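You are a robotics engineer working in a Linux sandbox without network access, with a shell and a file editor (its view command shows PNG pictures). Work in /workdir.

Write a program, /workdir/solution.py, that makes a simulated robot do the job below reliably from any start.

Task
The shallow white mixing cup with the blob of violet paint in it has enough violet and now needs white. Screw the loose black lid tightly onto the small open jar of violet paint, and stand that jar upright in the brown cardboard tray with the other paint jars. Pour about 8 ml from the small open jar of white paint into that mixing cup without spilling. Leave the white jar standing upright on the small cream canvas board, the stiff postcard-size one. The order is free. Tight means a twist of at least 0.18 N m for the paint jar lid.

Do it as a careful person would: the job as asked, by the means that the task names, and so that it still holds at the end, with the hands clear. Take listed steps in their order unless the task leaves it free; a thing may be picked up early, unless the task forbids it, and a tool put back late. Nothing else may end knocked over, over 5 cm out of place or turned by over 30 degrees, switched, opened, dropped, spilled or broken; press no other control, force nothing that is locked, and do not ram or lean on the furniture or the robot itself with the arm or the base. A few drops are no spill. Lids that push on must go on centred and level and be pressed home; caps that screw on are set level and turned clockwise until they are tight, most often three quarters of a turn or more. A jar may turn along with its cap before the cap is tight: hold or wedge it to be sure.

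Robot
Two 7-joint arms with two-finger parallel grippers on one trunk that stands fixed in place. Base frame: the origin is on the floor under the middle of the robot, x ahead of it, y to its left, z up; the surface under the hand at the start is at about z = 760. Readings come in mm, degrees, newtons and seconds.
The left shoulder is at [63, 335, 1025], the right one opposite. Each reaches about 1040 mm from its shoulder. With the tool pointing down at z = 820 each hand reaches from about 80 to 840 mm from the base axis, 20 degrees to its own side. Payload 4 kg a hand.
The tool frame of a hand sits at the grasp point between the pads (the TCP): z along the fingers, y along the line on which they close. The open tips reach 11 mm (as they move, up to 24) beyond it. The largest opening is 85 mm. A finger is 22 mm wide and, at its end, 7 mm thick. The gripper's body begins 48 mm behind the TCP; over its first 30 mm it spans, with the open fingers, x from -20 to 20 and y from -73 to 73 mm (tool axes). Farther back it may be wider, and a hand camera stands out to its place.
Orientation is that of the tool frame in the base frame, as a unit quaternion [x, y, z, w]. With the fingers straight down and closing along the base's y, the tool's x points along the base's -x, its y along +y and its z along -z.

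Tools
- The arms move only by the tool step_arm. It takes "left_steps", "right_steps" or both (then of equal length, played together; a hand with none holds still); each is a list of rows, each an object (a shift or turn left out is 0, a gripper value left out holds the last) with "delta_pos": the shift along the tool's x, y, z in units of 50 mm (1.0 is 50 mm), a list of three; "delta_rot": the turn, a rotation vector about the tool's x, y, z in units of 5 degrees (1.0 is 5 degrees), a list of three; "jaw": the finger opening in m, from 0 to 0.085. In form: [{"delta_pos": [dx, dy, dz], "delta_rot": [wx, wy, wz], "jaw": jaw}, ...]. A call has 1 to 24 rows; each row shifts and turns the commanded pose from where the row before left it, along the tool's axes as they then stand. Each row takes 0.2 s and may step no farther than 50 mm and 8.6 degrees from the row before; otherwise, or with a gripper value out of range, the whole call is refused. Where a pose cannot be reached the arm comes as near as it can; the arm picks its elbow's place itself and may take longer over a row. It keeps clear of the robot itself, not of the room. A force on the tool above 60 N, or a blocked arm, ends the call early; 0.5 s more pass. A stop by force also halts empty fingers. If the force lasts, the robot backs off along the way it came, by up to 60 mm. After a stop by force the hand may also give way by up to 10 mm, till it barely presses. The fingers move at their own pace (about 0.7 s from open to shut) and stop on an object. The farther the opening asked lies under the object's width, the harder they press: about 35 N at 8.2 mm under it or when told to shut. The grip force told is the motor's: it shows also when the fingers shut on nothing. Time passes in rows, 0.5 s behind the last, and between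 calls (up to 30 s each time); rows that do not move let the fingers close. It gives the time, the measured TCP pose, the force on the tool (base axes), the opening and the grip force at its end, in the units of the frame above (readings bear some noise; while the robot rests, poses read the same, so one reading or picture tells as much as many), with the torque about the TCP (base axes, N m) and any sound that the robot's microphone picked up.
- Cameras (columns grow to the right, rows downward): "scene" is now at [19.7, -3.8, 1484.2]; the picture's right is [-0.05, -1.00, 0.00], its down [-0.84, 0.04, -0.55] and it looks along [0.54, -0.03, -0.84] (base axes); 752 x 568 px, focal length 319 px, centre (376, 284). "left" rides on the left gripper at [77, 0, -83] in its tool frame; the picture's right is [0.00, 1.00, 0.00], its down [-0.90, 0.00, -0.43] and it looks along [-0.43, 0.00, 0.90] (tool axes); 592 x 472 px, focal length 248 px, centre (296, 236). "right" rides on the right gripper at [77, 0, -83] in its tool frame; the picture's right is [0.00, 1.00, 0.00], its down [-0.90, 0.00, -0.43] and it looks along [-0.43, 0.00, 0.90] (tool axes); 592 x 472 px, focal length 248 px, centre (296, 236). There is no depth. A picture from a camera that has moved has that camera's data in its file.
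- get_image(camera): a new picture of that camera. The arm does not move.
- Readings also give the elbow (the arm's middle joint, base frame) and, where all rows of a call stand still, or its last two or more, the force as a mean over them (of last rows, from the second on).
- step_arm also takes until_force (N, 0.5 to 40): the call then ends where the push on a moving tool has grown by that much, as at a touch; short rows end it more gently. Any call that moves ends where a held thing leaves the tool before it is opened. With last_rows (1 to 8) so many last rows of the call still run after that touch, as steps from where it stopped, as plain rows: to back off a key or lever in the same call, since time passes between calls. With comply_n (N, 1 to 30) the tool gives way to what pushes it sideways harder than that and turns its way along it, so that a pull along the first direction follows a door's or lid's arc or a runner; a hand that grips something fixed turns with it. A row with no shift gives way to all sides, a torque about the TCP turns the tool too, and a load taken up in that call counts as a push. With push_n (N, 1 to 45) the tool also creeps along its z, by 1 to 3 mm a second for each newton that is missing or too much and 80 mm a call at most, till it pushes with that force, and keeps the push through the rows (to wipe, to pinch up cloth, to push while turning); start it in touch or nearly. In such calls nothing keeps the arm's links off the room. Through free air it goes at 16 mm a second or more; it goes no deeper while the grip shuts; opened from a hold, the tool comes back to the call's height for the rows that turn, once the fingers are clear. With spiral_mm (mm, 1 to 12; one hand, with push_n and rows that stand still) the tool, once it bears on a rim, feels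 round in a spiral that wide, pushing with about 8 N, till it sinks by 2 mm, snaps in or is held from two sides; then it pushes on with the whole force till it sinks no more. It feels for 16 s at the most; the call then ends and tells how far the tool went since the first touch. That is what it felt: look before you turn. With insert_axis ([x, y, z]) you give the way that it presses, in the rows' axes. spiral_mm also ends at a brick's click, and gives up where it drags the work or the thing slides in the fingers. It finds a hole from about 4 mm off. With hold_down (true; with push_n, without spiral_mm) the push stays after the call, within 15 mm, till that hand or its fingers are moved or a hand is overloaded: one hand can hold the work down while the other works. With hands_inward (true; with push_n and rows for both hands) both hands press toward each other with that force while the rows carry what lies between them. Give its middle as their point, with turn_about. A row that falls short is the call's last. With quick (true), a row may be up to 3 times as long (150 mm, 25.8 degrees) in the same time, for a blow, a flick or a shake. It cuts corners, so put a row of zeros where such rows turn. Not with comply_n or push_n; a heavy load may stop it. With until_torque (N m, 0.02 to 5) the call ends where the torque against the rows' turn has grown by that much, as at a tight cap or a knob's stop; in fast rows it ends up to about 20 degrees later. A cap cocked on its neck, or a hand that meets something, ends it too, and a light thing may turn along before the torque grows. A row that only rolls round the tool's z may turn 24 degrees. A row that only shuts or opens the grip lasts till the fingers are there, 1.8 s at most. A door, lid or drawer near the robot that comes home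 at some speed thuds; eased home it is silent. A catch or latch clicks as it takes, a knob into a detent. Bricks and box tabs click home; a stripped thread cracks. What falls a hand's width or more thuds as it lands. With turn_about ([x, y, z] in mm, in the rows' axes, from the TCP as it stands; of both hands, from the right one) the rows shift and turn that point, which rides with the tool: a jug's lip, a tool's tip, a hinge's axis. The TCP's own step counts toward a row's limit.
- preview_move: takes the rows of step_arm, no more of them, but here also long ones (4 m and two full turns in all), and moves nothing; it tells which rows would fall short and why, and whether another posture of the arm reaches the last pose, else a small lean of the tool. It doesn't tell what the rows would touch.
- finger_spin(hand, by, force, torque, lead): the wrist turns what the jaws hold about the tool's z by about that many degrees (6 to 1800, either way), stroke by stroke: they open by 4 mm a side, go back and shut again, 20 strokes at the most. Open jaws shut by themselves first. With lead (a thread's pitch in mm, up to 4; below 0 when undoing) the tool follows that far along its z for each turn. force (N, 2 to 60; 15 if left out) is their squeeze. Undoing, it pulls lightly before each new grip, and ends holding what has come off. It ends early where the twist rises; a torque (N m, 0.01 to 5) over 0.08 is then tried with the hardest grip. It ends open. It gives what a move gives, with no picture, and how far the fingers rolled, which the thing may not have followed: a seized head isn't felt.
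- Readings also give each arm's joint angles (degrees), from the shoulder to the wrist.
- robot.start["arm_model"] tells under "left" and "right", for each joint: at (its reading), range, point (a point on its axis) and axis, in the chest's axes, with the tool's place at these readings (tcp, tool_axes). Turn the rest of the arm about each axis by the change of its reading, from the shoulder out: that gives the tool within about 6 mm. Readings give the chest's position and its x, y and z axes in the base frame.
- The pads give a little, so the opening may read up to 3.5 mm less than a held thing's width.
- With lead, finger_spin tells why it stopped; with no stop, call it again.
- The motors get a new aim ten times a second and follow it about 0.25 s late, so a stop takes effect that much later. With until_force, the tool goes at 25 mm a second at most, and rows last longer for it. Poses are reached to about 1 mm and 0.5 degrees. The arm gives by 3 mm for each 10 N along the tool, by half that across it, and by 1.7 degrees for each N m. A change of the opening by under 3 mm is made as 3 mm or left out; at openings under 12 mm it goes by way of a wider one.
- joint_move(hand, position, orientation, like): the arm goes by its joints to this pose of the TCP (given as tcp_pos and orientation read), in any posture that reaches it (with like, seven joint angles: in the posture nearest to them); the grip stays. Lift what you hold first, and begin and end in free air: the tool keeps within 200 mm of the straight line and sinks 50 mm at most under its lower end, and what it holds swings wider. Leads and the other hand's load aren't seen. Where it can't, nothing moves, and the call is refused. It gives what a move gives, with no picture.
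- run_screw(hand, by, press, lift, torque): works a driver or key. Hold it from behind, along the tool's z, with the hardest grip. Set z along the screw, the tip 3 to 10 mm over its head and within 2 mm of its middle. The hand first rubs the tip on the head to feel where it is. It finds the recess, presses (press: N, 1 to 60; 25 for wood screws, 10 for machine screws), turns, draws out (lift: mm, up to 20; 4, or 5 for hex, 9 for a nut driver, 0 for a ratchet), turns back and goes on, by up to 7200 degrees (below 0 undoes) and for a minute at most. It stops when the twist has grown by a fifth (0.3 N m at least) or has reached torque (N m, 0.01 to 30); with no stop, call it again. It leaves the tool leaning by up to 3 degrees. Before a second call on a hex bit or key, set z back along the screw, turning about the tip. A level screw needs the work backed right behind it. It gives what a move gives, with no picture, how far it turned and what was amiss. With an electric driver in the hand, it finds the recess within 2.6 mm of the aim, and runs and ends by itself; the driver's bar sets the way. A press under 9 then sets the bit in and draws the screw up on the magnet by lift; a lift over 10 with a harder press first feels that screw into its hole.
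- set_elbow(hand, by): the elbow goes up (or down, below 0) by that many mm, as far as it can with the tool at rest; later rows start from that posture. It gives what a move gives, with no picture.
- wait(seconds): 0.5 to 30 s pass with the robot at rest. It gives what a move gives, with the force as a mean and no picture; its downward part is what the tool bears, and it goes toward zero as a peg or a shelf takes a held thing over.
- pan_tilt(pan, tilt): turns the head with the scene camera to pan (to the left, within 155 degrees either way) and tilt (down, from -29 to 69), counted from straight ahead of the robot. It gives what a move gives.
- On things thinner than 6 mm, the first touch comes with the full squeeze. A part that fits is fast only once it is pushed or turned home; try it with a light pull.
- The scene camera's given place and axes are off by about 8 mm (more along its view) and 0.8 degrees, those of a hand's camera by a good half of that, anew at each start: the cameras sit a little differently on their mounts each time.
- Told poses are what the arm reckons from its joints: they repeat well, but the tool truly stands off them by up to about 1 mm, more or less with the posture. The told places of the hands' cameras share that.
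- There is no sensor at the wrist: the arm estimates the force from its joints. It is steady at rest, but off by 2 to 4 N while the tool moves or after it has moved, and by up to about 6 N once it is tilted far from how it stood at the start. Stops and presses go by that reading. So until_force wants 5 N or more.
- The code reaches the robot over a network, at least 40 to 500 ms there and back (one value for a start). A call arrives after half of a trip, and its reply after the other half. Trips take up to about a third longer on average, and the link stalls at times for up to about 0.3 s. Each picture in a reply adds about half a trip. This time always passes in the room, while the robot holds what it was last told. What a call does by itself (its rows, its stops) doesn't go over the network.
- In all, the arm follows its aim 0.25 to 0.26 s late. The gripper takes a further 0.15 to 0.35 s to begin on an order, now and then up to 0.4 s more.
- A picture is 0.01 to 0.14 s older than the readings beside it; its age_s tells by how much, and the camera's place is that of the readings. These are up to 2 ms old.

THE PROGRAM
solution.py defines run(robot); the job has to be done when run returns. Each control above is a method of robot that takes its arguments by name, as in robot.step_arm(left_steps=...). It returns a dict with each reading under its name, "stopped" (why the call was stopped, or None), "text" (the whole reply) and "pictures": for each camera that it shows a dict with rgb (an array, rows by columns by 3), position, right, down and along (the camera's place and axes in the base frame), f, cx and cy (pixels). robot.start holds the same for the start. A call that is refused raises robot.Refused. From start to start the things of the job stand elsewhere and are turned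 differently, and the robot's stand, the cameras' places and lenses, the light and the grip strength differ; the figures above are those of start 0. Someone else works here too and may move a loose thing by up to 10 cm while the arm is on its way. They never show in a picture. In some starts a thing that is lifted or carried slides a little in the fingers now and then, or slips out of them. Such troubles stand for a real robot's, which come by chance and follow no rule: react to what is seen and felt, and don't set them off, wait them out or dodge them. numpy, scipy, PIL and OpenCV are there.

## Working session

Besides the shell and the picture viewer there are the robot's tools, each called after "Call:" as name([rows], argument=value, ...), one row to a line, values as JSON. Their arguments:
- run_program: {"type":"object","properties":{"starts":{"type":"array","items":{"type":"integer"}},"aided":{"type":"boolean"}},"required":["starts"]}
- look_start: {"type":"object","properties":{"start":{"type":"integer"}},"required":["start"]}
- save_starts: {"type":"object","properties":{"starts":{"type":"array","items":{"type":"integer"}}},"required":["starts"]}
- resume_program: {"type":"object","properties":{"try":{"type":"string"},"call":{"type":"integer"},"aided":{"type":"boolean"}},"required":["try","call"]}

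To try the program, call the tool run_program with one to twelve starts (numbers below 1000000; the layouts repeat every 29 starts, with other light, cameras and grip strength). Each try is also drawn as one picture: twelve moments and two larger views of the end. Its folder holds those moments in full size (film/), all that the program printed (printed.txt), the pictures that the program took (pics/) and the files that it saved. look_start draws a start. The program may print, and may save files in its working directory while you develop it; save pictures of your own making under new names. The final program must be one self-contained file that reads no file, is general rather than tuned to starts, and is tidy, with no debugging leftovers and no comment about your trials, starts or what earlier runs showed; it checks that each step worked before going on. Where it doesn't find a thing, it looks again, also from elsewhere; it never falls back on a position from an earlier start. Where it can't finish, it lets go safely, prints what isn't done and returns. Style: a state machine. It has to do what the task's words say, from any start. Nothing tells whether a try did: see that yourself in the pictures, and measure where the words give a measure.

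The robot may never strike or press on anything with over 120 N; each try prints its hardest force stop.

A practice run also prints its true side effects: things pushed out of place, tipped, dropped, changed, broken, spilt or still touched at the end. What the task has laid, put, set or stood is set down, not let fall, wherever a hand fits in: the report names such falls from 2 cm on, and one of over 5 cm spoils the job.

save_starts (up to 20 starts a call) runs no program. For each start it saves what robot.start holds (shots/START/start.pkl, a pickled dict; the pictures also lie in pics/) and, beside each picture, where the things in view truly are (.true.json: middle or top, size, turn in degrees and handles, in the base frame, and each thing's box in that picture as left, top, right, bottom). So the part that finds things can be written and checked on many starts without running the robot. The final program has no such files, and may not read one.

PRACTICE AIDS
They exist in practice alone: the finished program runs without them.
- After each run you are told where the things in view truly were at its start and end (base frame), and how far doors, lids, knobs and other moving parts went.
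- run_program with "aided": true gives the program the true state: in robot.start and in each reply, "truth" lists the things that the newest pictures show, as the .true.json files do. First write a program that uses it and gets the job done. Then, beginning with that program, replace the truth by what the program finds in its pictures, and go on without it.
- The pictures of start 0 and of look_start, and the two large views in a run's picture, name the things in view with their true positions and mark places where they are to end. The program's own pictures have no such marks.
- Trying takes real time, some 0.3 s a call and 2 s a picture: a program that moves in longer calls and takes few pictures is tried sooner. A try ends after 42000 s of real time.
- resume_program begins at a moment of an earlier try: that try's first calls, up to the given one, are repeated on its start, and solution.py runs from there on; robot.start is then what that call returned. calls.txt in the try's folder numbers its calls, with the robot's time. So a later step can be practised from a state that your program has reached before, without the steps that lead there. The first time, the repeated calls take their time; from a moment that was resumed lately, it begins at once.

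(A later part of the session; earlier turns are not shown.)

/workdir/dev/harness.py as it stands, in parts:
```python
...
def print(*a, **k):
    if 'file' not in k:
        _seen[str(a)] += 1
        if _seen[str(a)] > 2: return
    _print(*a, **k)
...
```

Call:
run_program(starts=[1000,1001,1002,1003,1004,1005,1006,1007,1008,1009,1010,1011])

```text
start 1000: the program ran to its end; ended at 412 s after 200 calls; force stops 0; side effects: none; picture: runs/019_start1000/film.png
truly, at the start (base frame, mm): violet paint jar middle [494.0, 83.0, 779.0], turned -120.0 degrees; paint tray top [871.0, -12.0, 761.0], turned -120.0 degrees; white paint jar middle [461.0, -65.0, 779.0], turned -36.0 degrees; mixing cup middle [271.0, 143.0, 775.0], turned -176.0 degrees; postcard-size canvas board middle [342.0, -167.0, 762.0], turned 21.0 degrees; bottle cap middle [520.0, 200.0, 766.0], turned -90.0 degrees; spare mixing cup middle [560.0, -305.0, 775.0], turned -50.0 degrees; paint jar lid middle [600.0, 190.0, 765.0], turned -90.0 degrees; grass painting middle [561.0, -1.0, 760.0], its own corners [[487.0, 103.0, 760.0], [490.0, -108.0, 760.0], [638.0, -105.0, 760.0], [637.0, 105.0, 760.0]], 100% lying open; blank drawing sheet middle [545.0, 385.0, 760.0], its own corners [[464.0, 484.0, 760.0], [479.0, 275.0, 760.0], [626.0, 285.0, 760.0], [612.0, 495.0, 760.0]], 100% lying open; round paintbrush middle [572.0, -400.0, 771.0], turned 0.0 degrees; water jar middle [720.0, -255.0, 804.0], turned -90.0 degrees; fine liner brush middle [570.0, -440.0, 770.0], turned 0.0 degrees; brush rest middle [625.0, -420.0, 770.0], turned -90.0 degrees; wide flat paintbrush middle [360.0, -476.0, 764.0], turned -90.0 degrees
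truly, at the end (base frame, mm): violet paint jar middle [853.0, -86.0, 781.0], turned 178.0 degrees; white paint jar middle [305.0, -82.0, 783.0], turned -85.0 degrees; mixing cup middle [271.0, 143.0, 775.0], turned -176.0 degrees; postcard-size canvas board middle [307.0, -86.0, 762.0], turned 23.0 degrees; wide flat paintbrush middle [360.0, -476.0, 764.0], turned -90.0 degrees; grass painting middle [561.0, 0.0, 760.0], its own corners [[486.0, 103.0, 760.0], [492.0, -108.0, 760.0], [639.0, -103.0, 760.0], [636.0, 107.0, 760.0]], 100% lying open; sponge middle [530.0, -560.0, 776.0]; fine liner brush middle [570.0, -440.0, 770.0], turned 0.0 degrees; round paintbrush middle [572.0, -400.0, 771.0], turned 0.0 degrees; bottle cap middle [520.0, 200.0, 766.0], turned -90.0 degrees; brush rest middle [625.0, -420.0, 770.0], turned -90.0 degrees; spare mixing cup middle [560.0, -305.0, 775.0], turned -50.0 degrees
truly, parts that move: desk fan vanes turns from 0 (shut) to 180 (open) degrees: 0 at the start, 0 to 0 on the way, 0 at the end
The job is done.

start 1001: the program ran to its end; ended at 680 s after 253 calls; force stops 0; side effects: none; picture: runs/019_start1001/film.png
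truly, at the start (base frame, mm): violet paint jar middle [686.0, -167.0, 779.0], turned 107.0 degrees; paint tray top [810.0, 64.0, 761.0], turned -166.0 degrees; white paint jar middle [443.0, 159.0, 779.0], turned 33.0 degrees; mixing cup middle [438.0, -267.0, 775.0], turned -175.0 degrees; postcard-size canvas board middle [241.0, -41.0, 762.0], turned -161.0 degrees; bottle cap middle [520.0, 200.0, 766.0], turned -90.0 degrees; paint jar lid middle [600.0, 190.0, 765.0], turned -90.0 degrees; blank drawing sheet middle [545.0, 385.0, 760.0], its own corners [[464.0, 485.0, 760.0], [479.0, 275.0, 760.0], [626.0, 285.0, 760.0], [611.0, 495.0, 760.0]], 100% lying open; grass painting middle [561.0, 0.0, 760.0], its own corners [[487.0, 103.0, 760.0], [490.0, -108.0, 760.0], [638.0, -104.0, 760.0], [637.0, 105.0, 760.0]], 100% lying open; paint jar lid middle [731.0, 72.0, 796.0], turned -171.0 degrees; spare mixing cup middle [560.0, -305.0, 775.0], turned -50.0 degrees; blue paint jar middle [731.0, 72.0, 781.0], turned -171.0 degrees; small bottle cap middle [778.0, 221.0, 769.0], turned -10.0 degrees; paint jar lid middle [779.0, 84.0, 796.0], turned -146.0 degrees; wide bottle cap middle [778.0, 268.0, 768.0], turned -50.0 degrees; bottle cap middle [778.0, 315.0, 768.0], turned -90.0 degrees
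truly, at the end (base frame, mm): violet paint jar middle [767.0, 34.0, 781.0], turned 91.0 degrees; paint tray top [810.0, 64.0, 761.0], turned -166.0 degrees; white paint jar middle [242.0, -42.0, 783.0], turned 39.0 degrees; mixing cup middle [438.0, -267.0, 775.0], turned -175.0 degrees; postcard-size canvas board middle [241.0, -41.0, 762.0], turned -161.0 degrees; blank drawing sheet middle [545.0, 385.0, 760.0], its own corners [[464.0, 485.0, 760.0], [479.0, 275.0, 760.0], [626.0, 285.0, 760.0], [611.0, 495.0, 760.0]], 100% lying open; grass painting middle [561.0, 0.0, 760.0], its own corners [[487.0, 103.0, 760.0], [490.0, -108.0, 760.0], [638.0, -104.0, 760.0], [637.0, 105.0, 760.0]], 100% lying open; pen cap middle [625.0, 593.0, 766.0], turned 5.0 degrees; bottle cap middle [520.0, 200.0, 766.0], turned -90.0 degrees; spare mixing cup middle [560.0, -305.0, 775.0], turned -50.0 degrees
Setback: the violet jar slipped out of the right hand.
The job is done.

start 1002: the program ran to its end; ended at 519 s after 224 calls; force stops 0; side effects: none; picture: runs/019_start1002/film.png
truly, at the start (base frame, mm): violet paint jar middle [519.0, -169.0, 779.0], turned 145.0 degrees; paint tray top [859.0, -94.0, 761.0], turned -163.0 degrees; white paint jar middle [264.0, 149.0, 779.0], turned -166.0 degrees; mixing cup middle [245.0, 11.0, 775.0], turned 49.0 degrees; postcard-size canvas board middle [281.0, -324.0, 762.0], turned 77.0 degrees; bottle cap middle [520.0, 150.0, 766.0], turned -90.0 degrees; paint jar lid middle [600.0, 140.0, 765.0], turned -90.0 degrees; spare mixing cup middle [560.0, -355.0, 775.0], turned -50.0 degrees; grass painting middle [561.0, -51.0, 760.0], its own corners [[487.0, 53.0, 760.0], [490.0, -158.0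, 760.0], [638.0, -155.0, 760.0], [637.0, 55.0, 760.0]], 100% lying open; water jar middle [720.0, -305.0, 804.0], turned -90.0 degrees; round paintbrush middle [572.0, -450.0, 771.0], turned 0.0 degrees; blank drawing sheet middle [545.0, 335.0, 760.0], its own corners [[464.0, 434.0, 760.0], [479.0, 225.0, 760.0], [626.0, 235.0, 760.0], [612.0, 445.0, 760.0]], 100% lying open; fine liner brush middle [570.0, -490.0, 770.0], turned 0.0 degrees; brush rest middle [625.0, -470.0, 770.0], turned -90.0 degrees; water bottle cap middle [850.0, -220.0, 867.0], turned -90.0 degrees; wide flat paintbrush middle [360.0, -526.0, 764.0], turned -90.0 degrees
truly, at the end (base frame, mm): violet paint jar middle [779.0, -142.0, 781.0], turned 113.0 degrees; paint tray top [859.0, -94.0, 761.0], turned -163.0 degrees; white paint jar middle [283.0, -325.0, 783.0], turned 175.0 degrees; mixing cup middle [245.0, 11.0, 775.0], turned 49.0 degrees; postcard-size canvas board middle [281.0, -324.0, 762.0], turned 77.0 degrees; wide flat paintbrush middle [360.0, -526.0, 764.0], turned -90.0 degrees; spare mixing cup middle [560.0, -355.0, 775.0], turned -50.0 degrees; round paintbrush middle [572.0, -450.0, 771.0], turned 0.0 degrees; fine liner brush middle [570.0, -490.0, 770.0], turned 0.0 degrees; blank drawing sheet middle [545.0, 335.0, 760.0], its own corners [[464.0, 434.0, 760.0], [479.0, 225.0, 760.0], [626.0, 235.0, 760.0], [612.0, 445.0, 760.0]], 100% lying open; pen cap middle [625.0, 543.0, 766.0], turned 5.0 degrees; sketch pen middle [620.0, 596.0, 765.0], turned 5.0 degrees; sponge middle [530.0, -610.0, 776.0]; brush rest middle [625.0, -470.0, 770.0], turned -90.0 degrees; desk fan vanes middle [793.0, 487.0, 1025.0], turned to 0.0 degrees (shut 0.0, open 180.0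)
truly, parts that move: desk fan vanes turns from 0 (shut) to 180 (open) degrees: 0 at the start, 0 to 0 on the way, 0 at the end
The job is done.

start 1003: the program ran to its end; ended at 451 s after 217 calls; force stops 0; side effects: none; picture: runs/019_start1003/film.png
truly, at the start (base frame, mm): violet paint jar middle [485.0, -132.0, 779.0], turned 163.0 degrees; paint tray top [845.0, 30.0, 761.0], turned -144.0 degrees; white paint jar middle [331.0, 271.0, 779.0], turned 43.0 degrees; mixing cup middle [426.0, 46.0, 775.0], turned -176.0 degrees; postcard-size canvas board middle [340.0, -151.0, 762.0], turned -3.0 degrees; bottle cap middle [520.0, 250.0, 766.0], turned -90.0 degrees; spare mixing cup middle [560.0, -255.0, 775.0], turned -50.0 degrees; grass painting middle [561.0, 49.0, 760.0], its own corners [[487.0, 153.0, 760.0], [490.0, -58.0, 760.0], [638.0, -55.0, 760.0], [637.0, 155.0, 760.0]], 100% lying open; paint jar lid middle [600.0, 240.0, 765.0], turned -90.0 degrees; water jar middle [720.0, -205.0, 804.0], turned -90.0 degrees; blank drawing sheet middle [545.0, 435.0, 760.0], its own corners [[464.0, 534.0, 760.0], [479.0, 325.0, 760.0], [626.0, 335.0, 760.0], [612.0, 545.0, 760.0]], 100% lying open; round paintbrush middle [572.0, -350.0, 771.0], turned 0.0 degrees
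truly, at the end (base frame, mm): violet paint jar middle [795.0, -25.0, 781.0], turned -145.0 degrees; white paint jar middle [341.0, -153.0, 783.0], turned 32.0 degrees; mixing cup middle [426.0, 46.0, 775.0], turned -176.0 degrees; postcard-size canvas board middle [340.0, -151.0, 762.0], turned -3.0 degrees; wide flat paintbrush middle [360.0, -426.0, 764.0], turned -90.0 degrees; sponge middle [530.0, -510.0, 776.0]; spare mixing cup middle [560.0, -255.0, 775.0], turned -50.0 degrees; grass painting middle [561.0, 49.0, 760.0], its own corners [[487.0, 153.0, 760.0], [490.0, -58.0, 760.0], [638.0, -55.0, 760.0], [637.0, 155.0, 760.0]], 100% lying open; fine liner brush middle [570.0, -390.0, 770.0], turned 0.0 degrees; round paintbrush middle [572.0, -350.0, 771.0], turned 0.0 degrees; brush rest middle [625.0, -370.0, 770.0], turned -90.0 degrees; water jar middle [720.0, -205.0, 804.0], turned -90.0 degrees; bottle cap middle [520.0, 250.0, 766.0], turned -90.0 degrees; paint jar lid middle [769.0, 8.0, 796.0], turned -149.0 degrees
truly, parts that move: desk fan vanes turns from 0 (shut) to 180 (open) degrees: 0 at the start, 0 to 0 on the way, 0 at the end
The job is done.

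start 1004: the program ran to its end; ended at 489 s after 210 calls; force stops 0; side effects: none; picture: runs/019_start1004/film.png
truly, at the start (base frame, mm): violet paint jar middle [523.0, 101.0, 779.0], turned 94.0 degrees; paint tray top [860.0, 14.0, 761.0], turned 74.0 degrees; white paint jar middle [405.0, 186.0, 779.0], turned -1.0 degrees; mixing cup middle [367.0, -38.0, 775.0], turned -169.0 degrees; postcard-size canvas board middle [416.0, -198.0, 762.0], turned -15.0 degrees; blank drawing sheet middle [595.0, 335.0, 760.0], its own corners [[514.0, 434.0, 760.0], [529.0, 225.0, 760.0], [676.0, 235.0, 760.0], [662.0, 445.0, 760.0]], 100% lying open; bottle cap middle [570.0, 150.0, 766.0], turned -90.0 degrees; paint jar lid middle [650.0, 140.0, 765.0], turned -90.0 degrees; grass painting middle [611.0, -51.0, 760.0], its own corners [[537.0, 53.0, 760.0], [540.0, -158.0, 760.0], [688.0, -155.0, 760.0], [687.0, 55.0, 760.0]], 100% lying open; pen drawer middle [454.0, 330.0, 656.0], slid to 0.0 (shut 0.0, open 320.0); desk fan vanes middle [843.0, 487.0, 1025.0], turned to 0.0 degrees (shut 0.0, open 180.0); pen cap middle [675.0, 543.0, 766.0], turned 5.0 degrees; spare mixing cup middle [610.0, -355.0, 775.0], turned -50.0 degrees
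truly, at the end (base frame, mm): white paint jar middle [420.0, -197.0, 783.0], turned -20.0 degrees; mixing cup middle [367.0, -38.0, 775.0], turned -169.0 degrees; postcard-size canvas board middle [416.0, -198.0, 762.0], turned -15.0 degrees; wide flat paintbrush middle [410.0, -526.0, 764.0], turned -90.0 degrees; grass painting middle [611.0, -51.0, 760.0], its own corners [[537.0, 53.0, 760.0], [540.0, -158.0, 760.0], [688.0, -155.0, 760.0], [687.0, 55.0, 760.0]], 100% lying open; spare mixing cup middle [610.0, -355.0, 775.0], turned -50.0 degrees; sponge middle [580.0, -610.0, 776.0]; fine liner brush middle [620.0, -490.0, 770.0], turned 0.0 degrees; round paintbrush middle [622.0, -450.0, 771.0], turned 0.0 degrees; bottle cap middle [570.0, 150.0, 766.0], turned -90.0 degrees; spare paint drawer middle [453.0, -430.0, 656.0], slid to 0.0 (shut 0.0, open 320.0); water jar middle [770.0, -305.0, 804.0], turned -90.0 degrees; brush rest middle [675.0, -470.0, 770.0], turned -90.0 degrees
truly, parts that move: pen drawer slides from 0 (shut) to 320 (open) mm: 0 at the start, 0 to 0 on the way, 0 at the end; desk fan vanes turns from 0 (shut) to 180 (open) degrees: 0 at the start, 0 to 0 on the way, 0 at the end; spare paint drawer slides from 0 (shut) to 320 (open) mm: 0 at the start, 0 to 0 on the way, 0 at the end
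Setback: there is no clear way to handle the capped violet jar.
The job is done.

start 1005: the program ran to its end; ended at 733 s after 302 calls; force stops 0; side effects: none; picture: runs/019_start1005/film.png
truly, at the start (base frame, mm): violet paint jar middle [559.0, -83.0, 779.0], turned 51.0 degrees; paint tray top [791.0, -14.0, 761.0], turned -73.0 degrees; white paint jar middle [288.0, 176.0, 779.0], turned -36.0 degrees; mixing cup middle [416.0, -116.0, 775.0], turned 163.0 degrees; postcard-size canvas board middle [268.0, -152.0, 762.0], turned -110.0 degrees; bottle cap middle [520.0, 200.0, 766.0], turned -90.0 degrees; paint jar lid middle [600.0, 190.0, 765.0], turned -90.0 degrees; blank drawing sheet middle [545.0, 385.0, 760.0], its own corners [[464.0, 484.0, 760.0], [479.0, 275.0, 760.0], [626.0, 285.0, 760.0], [612.0, 495.0, 760.0]], 100% lying open; grass painting middle [561.0, -1.0, 760.0], its own corners [[487.0, 103.0, 760.0], [490.0, -108.0, 760.0], [638.0, -105.0, 760.0], [637.0, 105.0, 760.0]], 100% lying open; small bottle cap middle [778.0, 221.0, 769.0], turned -10.0 degrees; paint jar lid middle [743.0, 50.0, 796.0], turned -65.0 degrees; wide bottle cap middle [778.0, 268.0, 768.0], turned -50.0 degrees; bottle cap middle [778.0, 315.0, 768.0], turned -90.0 degrees; green paint jar middle [743.0, 50.0, 781.0], turned -65.0 degrees; spare mixing cup middle [560.0, -305.0, 775.0], turned -50.0 degrees; cap tub middle [800.0, 270.0, 775.0], turned -90.0 degrees
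truly, at the end (base frame, mm): violet paint jar middle [823.0, -56.0, 781.0], turned -1.0 degrees; paint tray top [791.0, -14.0, 761.0], turned -73.0 degrees; white paint jar middle [269.0, -152.0, 783.0], turned -57.0 degrees; mixing cup middle [416.0, -116.0, 775.0], turned 163.0 degrees; postcard-size canvas board middle [268.0, -152.0, 762.0], turned -110.0 degrees; spare mixing cup middle [560.0, -305.0, 775.0], turned -50.0 degrees; blank drawing sheet middle [545.0, 385.0, 760.0], its own corners [[464.0, 484.0, 760.0], [479.0, 275.0, 760.0], [626.0, 285.0, 760.0], [612.0, 495.0, 760.0]], 100% lying open; wide flat paintbrush middle [360.0, -476.0, 764.0], turned -90.0 degrees; pen cap middle [625.0, 593.0, 766.0], turned 5.0 degrees; grass painting middle [561.0, -1.0, 760.0], its own corners [[487.0, 103.0, 760.0], [490.0, -108.0, 760.0], [638.0, -105.0, 760.0], [637.0, 105.0, 760.0]], 100% lying open; sketch pen middle [620.0, 646.0, 765.0], turned 5.0 degrees; desk fan vanes middle [793.0, 537.0, 1025.0], turned to 0.0 degrees (shut 0.0, open 180.0); bottle cap middle [520.0, 200.0, 766.0], turned -90.0 degrees; brush rest middle [625.0, -420.0, 770.0], turned -90.0 degrees
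truly, parts that move: desk fan vanes turns from 0 (shut) to 180 (open) degrees: 0 at the start, 0 to 0 on the way, 0 at the end
Setback: the violet jar is not where it was.
Setback: the violet jar is not where it was.
Setback: the violet jar is not where it was.
The job is done.

start 1006: the program ran to its end; ended at 508 s after 224 calls; force stops 0; side effects: none; picture: runs/019_start1006/film.png
truly, at the start (base frame, mm): violet paint jar middle [549.0, -92.0, 779.0], turned 59.0 degrees; paint tray top [779.0, -9.0, 761.0], turned 175.0 degrees; white paint jar middle [368.0, 14.0, 779.0], turned -3.0 degrees; mixing cup middle [287.0, 58.0, 775.0], turned 175.0 degrees; postcard-size canvas board middle [239.0, -186.0, 762.0], turned 121.0 degrees; bottle cap middle [520.0, 200.0, 766.0], turned -90.0 degrees; spare mixing cup middle [560.0, -305.0, 775.0], turned -50.0 degrees; paint jar lid middle [600.0, 190.0, 765.0], turned -90.0 degrees; grass painting middle [561.0, -1.0, 760.0], its own corners [[487.0, 103.0, 760.0], [490.0, -108.0, 760.0], [638.0, -105.0, 760.0], [637.0, 105.0, 760.0]], 100% lying open; round paintbrush middle [572.0, -400.0, 771.0], turned 0.0 degrees; water jar middle [720.0, -255.0, 804.0], turned -90.0 degrees; blank drawing sheet middle [545.0, 385.0, 760.0], its own corners [[464.0, 484.0, 760.0], [479.0, 275.0, 760.0], [626.0, 285.0, 760.0], [612.0, 495.0, 760.0]], 100% lying open; fine liner brush middle [570.0, -440.0, 770.0], turned 0.0 degrees; wide flat paintbrush middle [360.0, -476.0, 764.0], turned -90.0 degrees; brush rest middle [625.0, -420.0, 770.0], turned -90.0 degrees; paint jar lid middle [706.0, 24.0, 796.0], turned 170.0 degrees
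truly, at the end (base frame, mm): violet paint jar middle [739.0, -18.0, 781.0], turned 56.0 degrees; white paint jar middle [233.0, -185.0, 783.0], turned 11.0 degrees; mixing cup middle [287.0, 58.0, 775.0], turned 175.0 degrees; postcard-size canvas board middle [239.0, -186.0, 762.0], turned 121.0 degrees; wide flat paintbrush middle [360.0, -476.0, 764.0], turned -90.0 degrees; sponge middle [530.0, -560.0, 776.0]; fine liner brush middle [570.0, -440.0, 770.0], turned 0.0 degrees; round paintbrush middle [572.0, -400.0, 771.0], turned 0.0 degrees; brush rest middle [625.0, -420.0, 770.0], turned -90.0 degrees; spare mixing cup middle [560.0, -305.0, 775.0], turned -50.0 degrees; grass painting middle [561.0, -1.0, 760.0], its own corners [[488.0, 103.0, 760.0], [490.0, -108.0, 760.0], [638.0, -105.0, 760.0], [637.0, 105.0, 760.0]], 100% lying open
truly, parts that move: desk fan vanes turns from 0 (shut) to 180 (open) degrees: 0 at the start, 0 to 0 on the way, 0 at the end
Setback: the white jar slipped out of the left hand.
The job is done.

start 1007: the program ran to its end; ended at 411 s after 195 calls; force stops 0; side effects: none; picture: runs/019_start1007/film.png
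truly, at the start (base frame, mm): violet paint jar middle [478.0, -183.0, 779.0], turned -2.0 degrees; paint tray top [806.0, 14.0, 761.0], turned 38.0 degrees; white paint jar middle [426.0, 104.0, 779.0], turned 162.0 degrees; mixing cup middle [299.0, 31.0, 775.0], turned 121.0 degrees; postcard-size canvas board middle [314.0, -327.0, 762.0], turned -77.0 degrees; bottle cap middle [520.0, 150.0, 766.0], turned -90.0 degrees; paint jar lid middle [600.0, 140.0, 765.0], turned -90.0 degrees; grass painting middle [561.0, -50.0, 760.0], its own corners [[487.0, 53.0, 760.0], [490.0, -158.0, 760.0], [638.0, -154.0, 760.0], [637.0, 55.0, 760.0]], 100% lying open; blank drawing sheet middle [545.0, 335.0, 760.0], its own corners [[464.0, 435.0, 760.0], [479.0, 225.0, 760.0], [626.0, 235.0, 760.0], [611.0, 445.0, 760.0]], 100% lying open; spare mixing cup middle [560.0, -355.0, 775.0], turned -50.0 degrees; water jar middle [720.0, -305.0, 804.0], turned -90.0 degrees; paint jar lid middle [730.0, -11.0, 796.0], turned 50.0 degrees; round paintbrush middle [572.0, -450.0, 771.0], turned 0.0 degrees
truly, at the end (base frame, mm): white paint jar middle [314.0, -328.0, 783.0], turned 122.0 degrees; mixing cup middle [299.0, 31.0, 775.0], turned 121.0 degrees; postcard-size canvas board middle [314.0, -327.0, 762.0], turned -77.0 degrees; wide flat paintbrush middle [360.0, -526.0, 764.0], turned -90.0 degrees; spare mixing cup middle [560.0, -355.0, 775.0], turned -50.0 degrees; sponge middle [530.0, -610.0, 776.0]; fine liner brush middle [571.0, -490.0, 770.0], turned 0.0 degrees; round paintbrush middle [572.0, -450.0, 771.0], turned 0.0 degrees; brush rest middle [625.0, -470.0, 770.0], turned -90.0 degrees; grass painting middle [561.0, -50.0, 760.0], its own corners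 [[487.0, 53.0, 760.0], [490.0, -158.0, 760.0], [638.0, -154.0, 760.0], [637.0, 55.0, 760.0]], 100% lying open; water jar middle [720.0, -305.0, 804.0], turned -90.0 degrees
truly, parts that move: desk fan vanes turns from 0 (shut) to 180 (open) degrees: 0 at the start, 0 to 0 on the way, 0 at the end
The job is done.

start 1008: the program ran to its end; ended at 556 s after 262 calls; force stops 0; side effects: none; picture: runs/019_start1008/film.png
truly, at the start (base frame, mm): violet paint jar middle [645.0, 69.0, 779.0], turned 21.0 degrees; paint tray top [925.0, -2.0, 761.0], turned -160.0 degrees; white paint jar middle [434.0, 188.0, 779.0], turned 65.0 degrees; mixing cup middle [504.0, -34.0, 775.0], turned 19.0 degrees; postcard-size canvas board middle [737.0, -220.0, 762.0], turned 171.0 degrees; bottle cap middle [670.0, 150.0, 766.0], turned -90.0 degrees; blank drawing sheet middle [695.0, 335.0, 760.0], its own corners [[614.0, 434.0, 760.0], [629.0, 225.0, 760.0], [776.0, 235.0, 760.0], [762.0, 445.0, 760.0]], 100% lying open; pen drawer middle [554.0, 330.0, 656.0], slid to 0.0 (shut 0.0, open 320.0); paint jar lid middle [750.0, 140.0, 765.0], turned -90.0 degrees; grass painting middle [711.0, -51.0, 760.0], its own corners [[637.0, 53.0, 760.0], [640.0, -158.0, 760.0], [788.0, -155.0, 760.0], [787.0, 55.0, 760.0]], 100% lying open
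truly, at the end (base frame, mm): violet paint jar middle [894.0, -34.0, 781.0], turned -8.0 degrees; paint tray top [925.0, -2.0, 761.0], turned -160.0 degrees; white paint jar middle [735.0, -222.0, 783.0], turned 56.0 degrees; mixing cup middle [504.0, -34.0, 775.0], turned 19.0 degrees; postcard-size canvas board middle [737.0, -220.0, 762.0], turned 171.0 degrees; grass painting middle [711.0, -51.0, 760.0], its own corners [[637.0, 53.0, 760.0], [640.0, -158.0, 760.0], [788.0, -155.0, 760.0], [787.0, 55.0, 760.0]], 100% lying open; water jar middle [870.0, -305.0, 804.0], turned -90.0 degrees; spare mixing cup middle [710.0, -355.0, 775.0], turned -50.0 degrees; paint jar lid middle [845.0, -2.0, 796.0], turned -165.0 degrees; paint jar lid middle [894.0, -34.0, 796.0], turned 119.0 degrees; blue paint jar middle [845.0, -2.0, 781.0], turned -165.0 degrees; water bottle cap middle [1000.0, -220.0, 867.0], turned -90.0 degrees; paint jar lid middle [893.0, 15.0, 796.0], turned -140.0 degrees; wide flat paintbrush middle [510.0, -526.0, 764.0], turned -90.0 degrees; yellow paint jar middle [893.0, 15.0, 781.0], turned -140.0 degrees; small water bottle middle [1000.0, -220.0, 816.0], turned -90.0 degrees
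truly, parts that move: pen drawer slides from 0 (shut) to 320 (open) mm: 0 at the start, 0 to 0 on the way, 0 at the end; spare paint drawer slides from 0 (shut) to 320 (open) mm: 0 at the start, 0 to 0 on the way, 0 at the end
Setback: the white jar has slid in the right hand.
The job is done.

start 1009: the program ran to its end; ended at 455 s after 217 calls; force stops 0; side effects: painting was pushed out of place; picture: runs/019_start1009/film.png
truly, at the start (base frame, mm): violet paint jar middle [725.0, -63.0, 779.0], turned -94.0 degrees; paint tray top [850.0, 64.0, 761.0], turned -89.0 degrees; white paint jar middle [394.0, -20.0, 779.0], turned 57.0 degrees; mixing cup middle [366.0, 111.0, 775.0], turned 108.0 degrees; postcard-size canvas board middle [350.0, -288.0, 762.0], turned -170.0 degrees; bottle cap middle [570.0, 200.0, 766.0], turned -90.0 degrees; spare mixing cup middle [610.0, -305.0, 775.0], turned -50.0 degrees; paint jar lid middle [650.0, 190.0, 765.0], turned -90.0 degrees; grass painting middle [611.0, -1.0, 760.0], its own corners [[537.0, 103.0, 760.0], [540.0, -108.0, 760.0], [688.0, -105.0, 760.0], [687.0, 105.0, 760.0]], 100% lying open
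truly, at the end (base frame, mm): violet paint jar middle [869.0, 3.0, 781.0], turned -136.0 degrees; paint tray top [850.0, 64.0, 761.0], turned -88.0 degrees; white paint jar middle [353.0, -289.0, 783.0], turned 44.0 degrees; mixing cup middle [366.0, 111.0, 775.0], turned 108.0 degrees; postcard-size canvas board middle [350.0, -288.0, 762.0], turned -170.0 degrees; wide flat paintbrush middle [410.0, -476.0, 764.0], turned -90.0 degrees; spare paint drawer middle [453.0, -380.0, 656.0], slid to 0.0 (shut 0.0, open 320.0); spare mixing cup middle [610.0, -305.0, 775.0], turned -50.0 degrees; round paintbrush middle [622.0, -400.0, 771.0], turned 0.0 degrees; fine liner brush middle [620.0, -440.0, 770.0], turned 0.0 degrees; sponge middle [580.0, -560.0, 776.0]; blank drawing sheet middle [595.0, 385.0, 760.0], its own corners [[514.0, 484.0, 760.0], [529.0, 275.0, 760.0], [676.0, 285.0, 760.0], [662.0, 495.0, 760.0]], 100% lying open; brush rest middle [675.0, -420.0, 770.0], turned -90.0 degrees; pen drawer middle [454.0, 380.0, 656.0], slid to 0.0 (shut 0.0, open 320.0); pen cap middle [675.0, 593.0, 766.0], turned 5.0 degrees; sketch pen middle [670.0, 646.0, 765.0], turned 5.0 degrees
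truly, parts that move: spare paint drawer slides from 0 (shut) to 320 (open) mm: 0 at the start, 0 to 0 on the way, 0 at the end; pen drawer slides from 0 (shut) to 320 (open) mm: 0 at the start, 0 to 0 on the way, 0 at the end
The job is done.

start 1010: the program ran to its end; ended at 478 s after 210 calls; force stops 0; side effects: none; picture: runs/019_start1010/film.png
truly, at the start (base frame, mm): violet paint jar middle [522.0, -82.0, 779.0], turned -93.0 degrees; paint tray top [874.0, 13.0, 761.0], turned -122.0 degrees; white paint jar middle [265.0, 83.0, 779.0], turned 47.0 degrees; mixing cup middle [405.0, 24.0, 775.0], turned -90.0 degrees; postcard-size canvas board middle [361.0, -125.0, 762.0], turned 95.0 degrees; bottle cap middle [570.0, 200.0, 766.0], turned -90.0 degrees; spare mixing cup middle [610.0, -305.0, 775.0], turned -50.0 degrees; paint jar lid middle [650.0, 190.0, 765.0], turned -90.0 degrees; grass painting middle [611.0, 0.0, 760.0], its own corners [[537.0, 103.0, 760.0], [540.0, -108.0, 760.0], [688.0, -104.0, 760.0], [687.0, 105.0, 760.0]], 100% lying open; blank drawing sheet middle [595.0, 385.0, 760.0], its own corners [[514.0, 485.0, 760.0], [529.0, 275.0, 760.0], [676.0, 285.0, 760.0], [661.0, 495.0, 760.0]], 100% lying open
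truly, at the end (base frame, mm): violet paint jar middle [853.0, -54.0, 781.0], turned -114.0 degrees; white paint jar middle [361.0, -125.0, 783.0], turned 46.0 degrees; mixing cup middle [405.0, 24.0, 775.0], turned -90.0 degrees; postcard-size canvas board middle [361.0, -125.0, 762.0], turned 95.0 degrees; grass painting middle [611.0, 0.0, 760.0], its own corners [[537.0, 103.0, 760.0], [540.0, -108.0, 760.0], [688.0, -104.0, 760.0], [687.0, 105.0, 760.0]], 100% lying open; blank drawing sheet middle [595.0, 385.0, 760.0], its own corners [[514.0, 485.0, 760.0], [529.0, 275.0, 760.0], [676.0, 285.0, 760.0], [661.0, 495.0, 760.0]], 100% lying open; wide flat paintbrush middle [410.0, -476.0, 764.0], turned -90.0 degrees; spare paint drawer middle [454.0, -380.0, 656.0], slid to 0.0 (shut 0.0, open 320.0); round paintbrush middle [622.0, -400.0, 771.0], turned 0.0 degrees; pen drawer middle [454.0, 380.0, 656.0], slid to 0.0 (shut 0.0, open 320.0); fine liner brush middle [621.0, -440.0, 770.0], turned 0.0 degrees; pen cap middle [675.0, 593.0, 766.0], turned 5.0 degrees; sketch pen middle [670.0, 646.0, 765.0], turned 5.0 degrees; water jar middle [770.0, -255.0, 804.0], turned -90.0 degrees; bottle cap middle [570.0, 200.0, 766.0], turned -90.0 degrees
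truly, parts that move: spare paint drawer slides from 0 (shut) to 320 (open) mm: 0 at the start, 0 to 0 on the way, 0 at the end; pen drawer slides from 0 (shut) to 320 (open) mm: 0 at the start, 0 to 0 on the way, 0 at the end
The job is done.

start 1011: the program ran to its end; ended at 489 s after 217 calls; force stops 0; side effects: none; picture: runs/019_start1011/film.png
truly, at the start (base frame, mm): violet paint jar middle [801.0, -174.0, 779.0], turned 153.0 degrees; paint tray top [871.0, 0.0, 761.0], turned 44.0 degrees; white paint jar middle [465.0, 172.0, 779.0], turned 58.0 degrees; mixing cup middle [304.0, 51.0, 775.0], turned -85.0 degrees; postcard-size canvas board middle [393.0, -134.0, 762.0], turned 19.0 degrees; wide flat paintbrush middle [410.0, -526.0, 764.0], turned -90.0 degrees; bottle cap middle [570.0, 150.0, 766.0], turned -90.0 degrees; sponge middle [580.0, -610.0, 776.0]; blank drawing sheet middle [595.0, 335.0, 760.0], its own corners [[514.0, 434.0, 760.0], [529.0, 225.0, 760.0], [676.0, 235.0, 760.0], [662.0, 445.0, 760.0]], 100% lying open; paint jar lid middle [650.0, 140.0, 765.0], turned -90.0 degrees
truly, at the end (base frame, mm): violet paint jar middle [897.0, 47.0, 781.0], turned -175.0 degrees; white paint jar middle [394.0, -135.0, 783.0], turned 29.0 degrees; mixing cup middle [304.0, 51.0, 775.0], turned -85.0 degrees; postcard-size canvas board middle [393.0, -134.0, 762.0], turned 19.0 degrees; wide flat paintbrush middle [410.0, -526.0, 764.0], turned -90.0 degrees; grass painting middle [611.0, -51.0, 760.0], its own corners [[537.0, 53.0, 760.0], [540.0, -158.0, 760.0], [688.0, -155.0, 760.0], [687.0, 55.0, 760.0]], 100% lying open; bottle cap middle [570.0, 150.0, 766.0], turned -90.0 degrees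; sponge middle [580.0, -610.0, 776.0]; fine liner brush middle [620.0, -490.0, 770.0], turned 0.0 degrees; round paintbrush middle [622.0, -450.0, 771.0], turned 0.0 degrees; spare mixing cup middle [610.0, -355.0, 775.0], turned -50.0 degrees; spare paint drawer middle [453.0, -430.0, 656.0], slid to 0.0 (shut 0.0, open 320.0); brush rest middle [675.0, -470.0, 770.0], turned -90.0 degrees; paint jar lid middle [798.0, -33.0, 796.0], turned 56.0 degrees; black paint jar middle [798.0, -33.0, 781.0], turned 56.0 degrees; water jar middle [770.0, -305.0, 804.0], turned -90.0 degrees
truly, parts that move: spare paint drawer slides from 0 (shut) to 320 (open) mm: 0 at the start, 0 to 0 on the way, 0 at the end; pen drawer slides from 0 (shut) to 320 (open) mm: 0 at the start, 0 to 0 on the way, 0 at the end
The job is done.
```

View /workdir/runs/019_start1009/film.png

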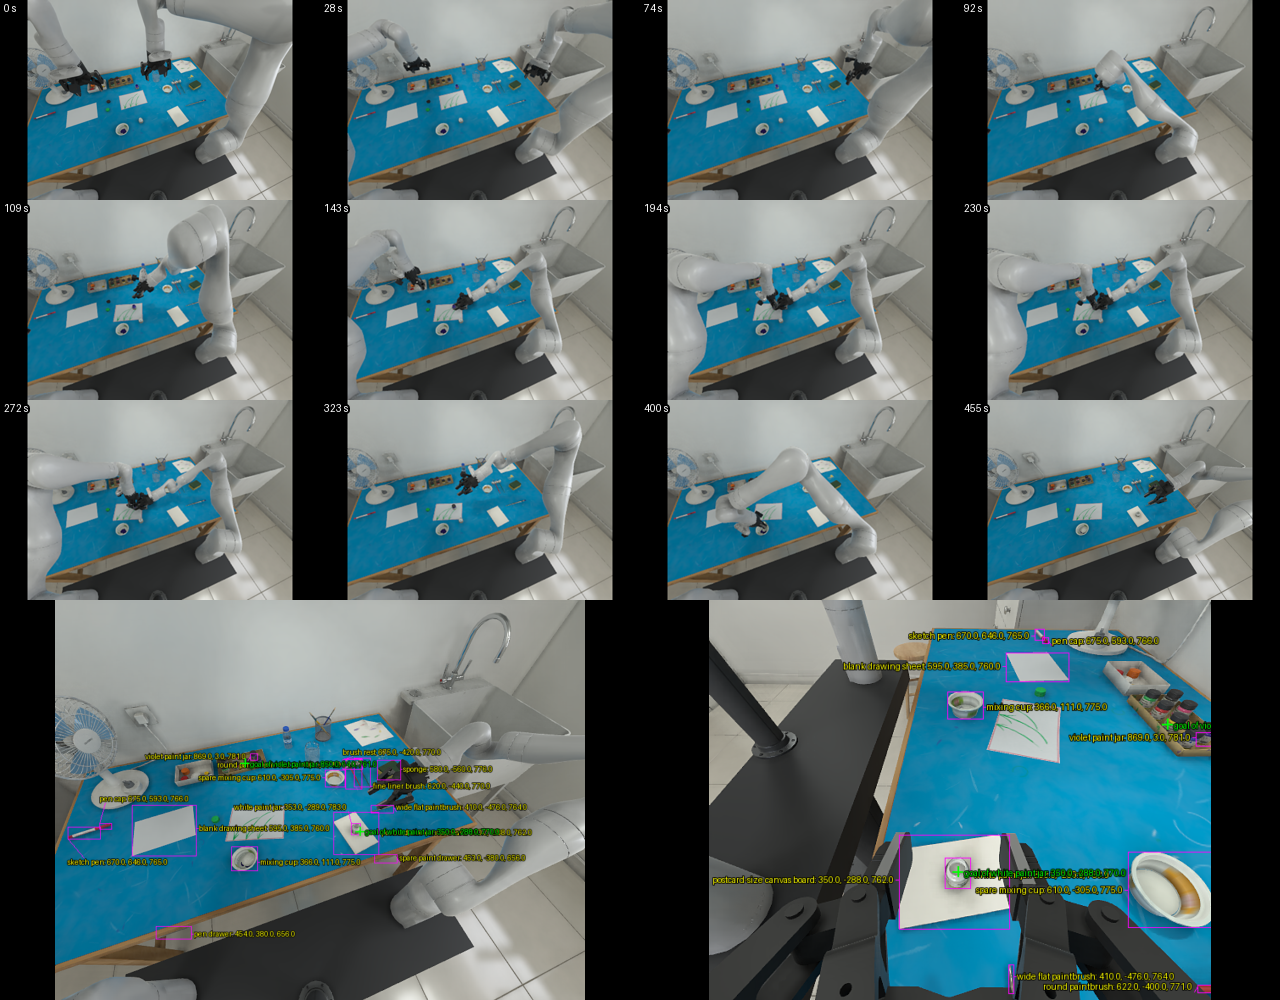

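```bash
cd /workdir && ls runs/019_start1009 runs/019_start1009/film; ls runs/019_start1009/pics | tr '\n' ' '; head -c 1500 runs/019_start1009/calls.txt; cat dev/show.py
```

```text
runs/019_start1009:
calls.txt
film
film.png
pics
printed.txt
solution.py

runs/019_start1009/film:
00_0s.png
01_28s.png
02_74s.png
03_92s.png
04_109s.png
05_143s.png
06_194s.png
07_230s.png
08_272s.png
09_323s.png
10_400s.png
11_455s.png
000_left.json 000_left.png 000_right.json 000_right.png 000_scene.json 000_scene.png 006_left.json 006_left.png 009_left.json 009_left.png 012_left.json 012_left.png 016_right.json 016_right.png 019_right.json 019_right.png 022_right.json 022_right.png 028_right.json 028_right.png 030_right.json 030_right.png 040_right.json 040_right.png 043_right.json 043_right.png 045_right.json 045_right.png 057_right.json 057_right.png 060_right.json 060_right.png 068_right.json 068_right.png 072_left.json 072_left.png 074_left.json 074_left.png 081_left.json 081_left.png 091_left.json 091_left.png 169_right.json 169_right.png 172_right.json 172_right.png 177_right.json 177_right.png 179_right.json 179_right.png 182_right.json 182_right.png 183_right.json 183_right.png 185_right.json 185_right.png 187_right.json 187_right.png 188_right.json 188_right.png 196_right.json 196_right.png 200_right.json 200_right.png 203_right.json 203_right.png 208_right.json 208_right.png 210_right.json 210_right.png 212_right.json 212_right.png 213_right.json 213_right.png 215_right.json 215_right.png 216_right.json 216_right.png 218_right.json 218_right.png 223_right.json 223_right.png 227_right.json 227_right.png 231_right.json 231_right.png 236_right.json 236_right.png 239_right.json 239_right.png 241_right.json 241_right.png 242_right.json 242_right.png 245_right.json 245_right.png 246_right.json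 246_right.png 252_right.json 252_right.png 1 1.1 s step_arm
2 2.2 s step_arm
3 5.4 s joint_move
4 7.3 s joint_move
5 7.6 s get_image
6 22.2 s joint_move
7 22.4 s get_image
8 27.5 s joint_move
9 27.7 s get_image
10 34.0 s joint_move
11 36.3 s joint_move
12 36.5 s get_image
13 51.1 s joint_move
14 51.3 s get_image
15 56.4 s joint_move
16 56.6 s get_image
17 73.9 s joint_move
18 80.8 s joint_move
19 82.6 s step_arm
20 82.8 s get_image
21 85.3 s step_arm
22 85.6 s get_image
23 86.9 s step_arm
24 89.6 s step_arm
25 90.8 s step_arm
26 91.9 s step_arm
27 93.1 s step_arm
28 94.2 s step_arm
29 96.0 s step_arm
30 96.2 s get_image
31 97.5 s step_arm
32 97.7 s get_image
33 100.4 s step_arm
34 100.6 s get_image
35 102.0 s step_arm
36 103.1 s step_arm
37 104.8 s step_arm
38 106.5 s step_arm
39 108.1 s step_arm
40 109.4 s step_arm
41 115.1 s joint_move
42 116.2 s step_arm
43 116.5 s get_image
44 119.0 s step_arm
45 120.2 s step_arm
46 120.4 s get_image
47 121.7 s step_arm
48 124.4 s step_arm
49 125.6 s step_arm
50 126.9 s step_arm
51 128.0 s step_arm
52 129.7 s step_arm
53 130.0 s get_image
54 143.2 s joint_move
55 145.0 s step_arm
56 145.2 s get_image
57 147.9 s step_arm
58 148.2 s get_image
59 149.5 s step_arm
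60 151.0 s step_arm
61 152.2 s step_arm
62 153.3 s step_arm
63 155.1 s step_arm
64 155.3 s get_image
65 156.6 s step_arm
66 158.7 s step_arm
67 160.9 s step_arm
68 162.2 s step_arm
69 163.3 s step_arm
70 164.5 s step_arm
71 165.6 s step_arm
72 166.8 s step_arm
73 167.0 s get_image
74 168.7 s step_arm
75 169.8 s step_arm
76 1exec(open('/workdir/dev/off.py').read())
ims=[]
for f in sys.argv[1:]:
    g=sorted(glob.glob('/workdir/runs/'+f.split(':')[0]+'/v%03d_*.pkl'%int(f.split(':')[1])))[0]; d=loadv(g); im=d['bgr'].copy()
    seen=d['view'].mask['seen']>0; im[cv2.morphologyEx(seen.astype(np.uint8),cv2.MORPH_GRADIENT,disc(3))>0]=(0,255,255)
    for k,p in d['known'].items(): draw(d,outline(d['view'],k,p)[0],0,(0,0,255),1.001,im)
    cv2.putText(im,f+' '+d['state'],(5,15),0,.5,(0,255,0),1); ims.append(im)
n=3 if len(ims)>4 else 2
while len(ims)%n: ims.append(ims[0]*0)
cv2.imwrite('/tmp/a.png',np.vstack([np.hstack(ims[i:i+n]) for i in range(0,len(ims),n)]))
```

```bash
cd /workdir && python3 - <<'E'
import cv2,numpy as np,glob
fs=sorted(glob.glob('runs/019_start1009/film/*.png'))
im=[cv2.imread(f) for f in fs]; print(im[0].shape)
c=[cv2.resize(i[240:400,220:400],None,fx=2.2,fy=2.2,interpolation=cv2.INTER_CUBIC) for i in im]
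for i,f in zip(c,fs): cv2.putText(i,f.split('/')[-1],(5,15),0,.5,(0,255,0),1)
cv2.imwrite('/tmp/a.png',np.vstack([np.hstack(c[i:i+4]) for i in (0,4,8)]))
P='runs/019_start1009/pics/'
ims=[cv2.imread(P+n+'.png') for n in ('057_right','060_right','091_left','169_right','172_right','177_right')]
cv2.imwrite('/tmp/b.png',np.vstack([np.hstack(ims[:3]),np.hstack(ims[3:])]))
E
```

```text
(400, 640, 3)
```

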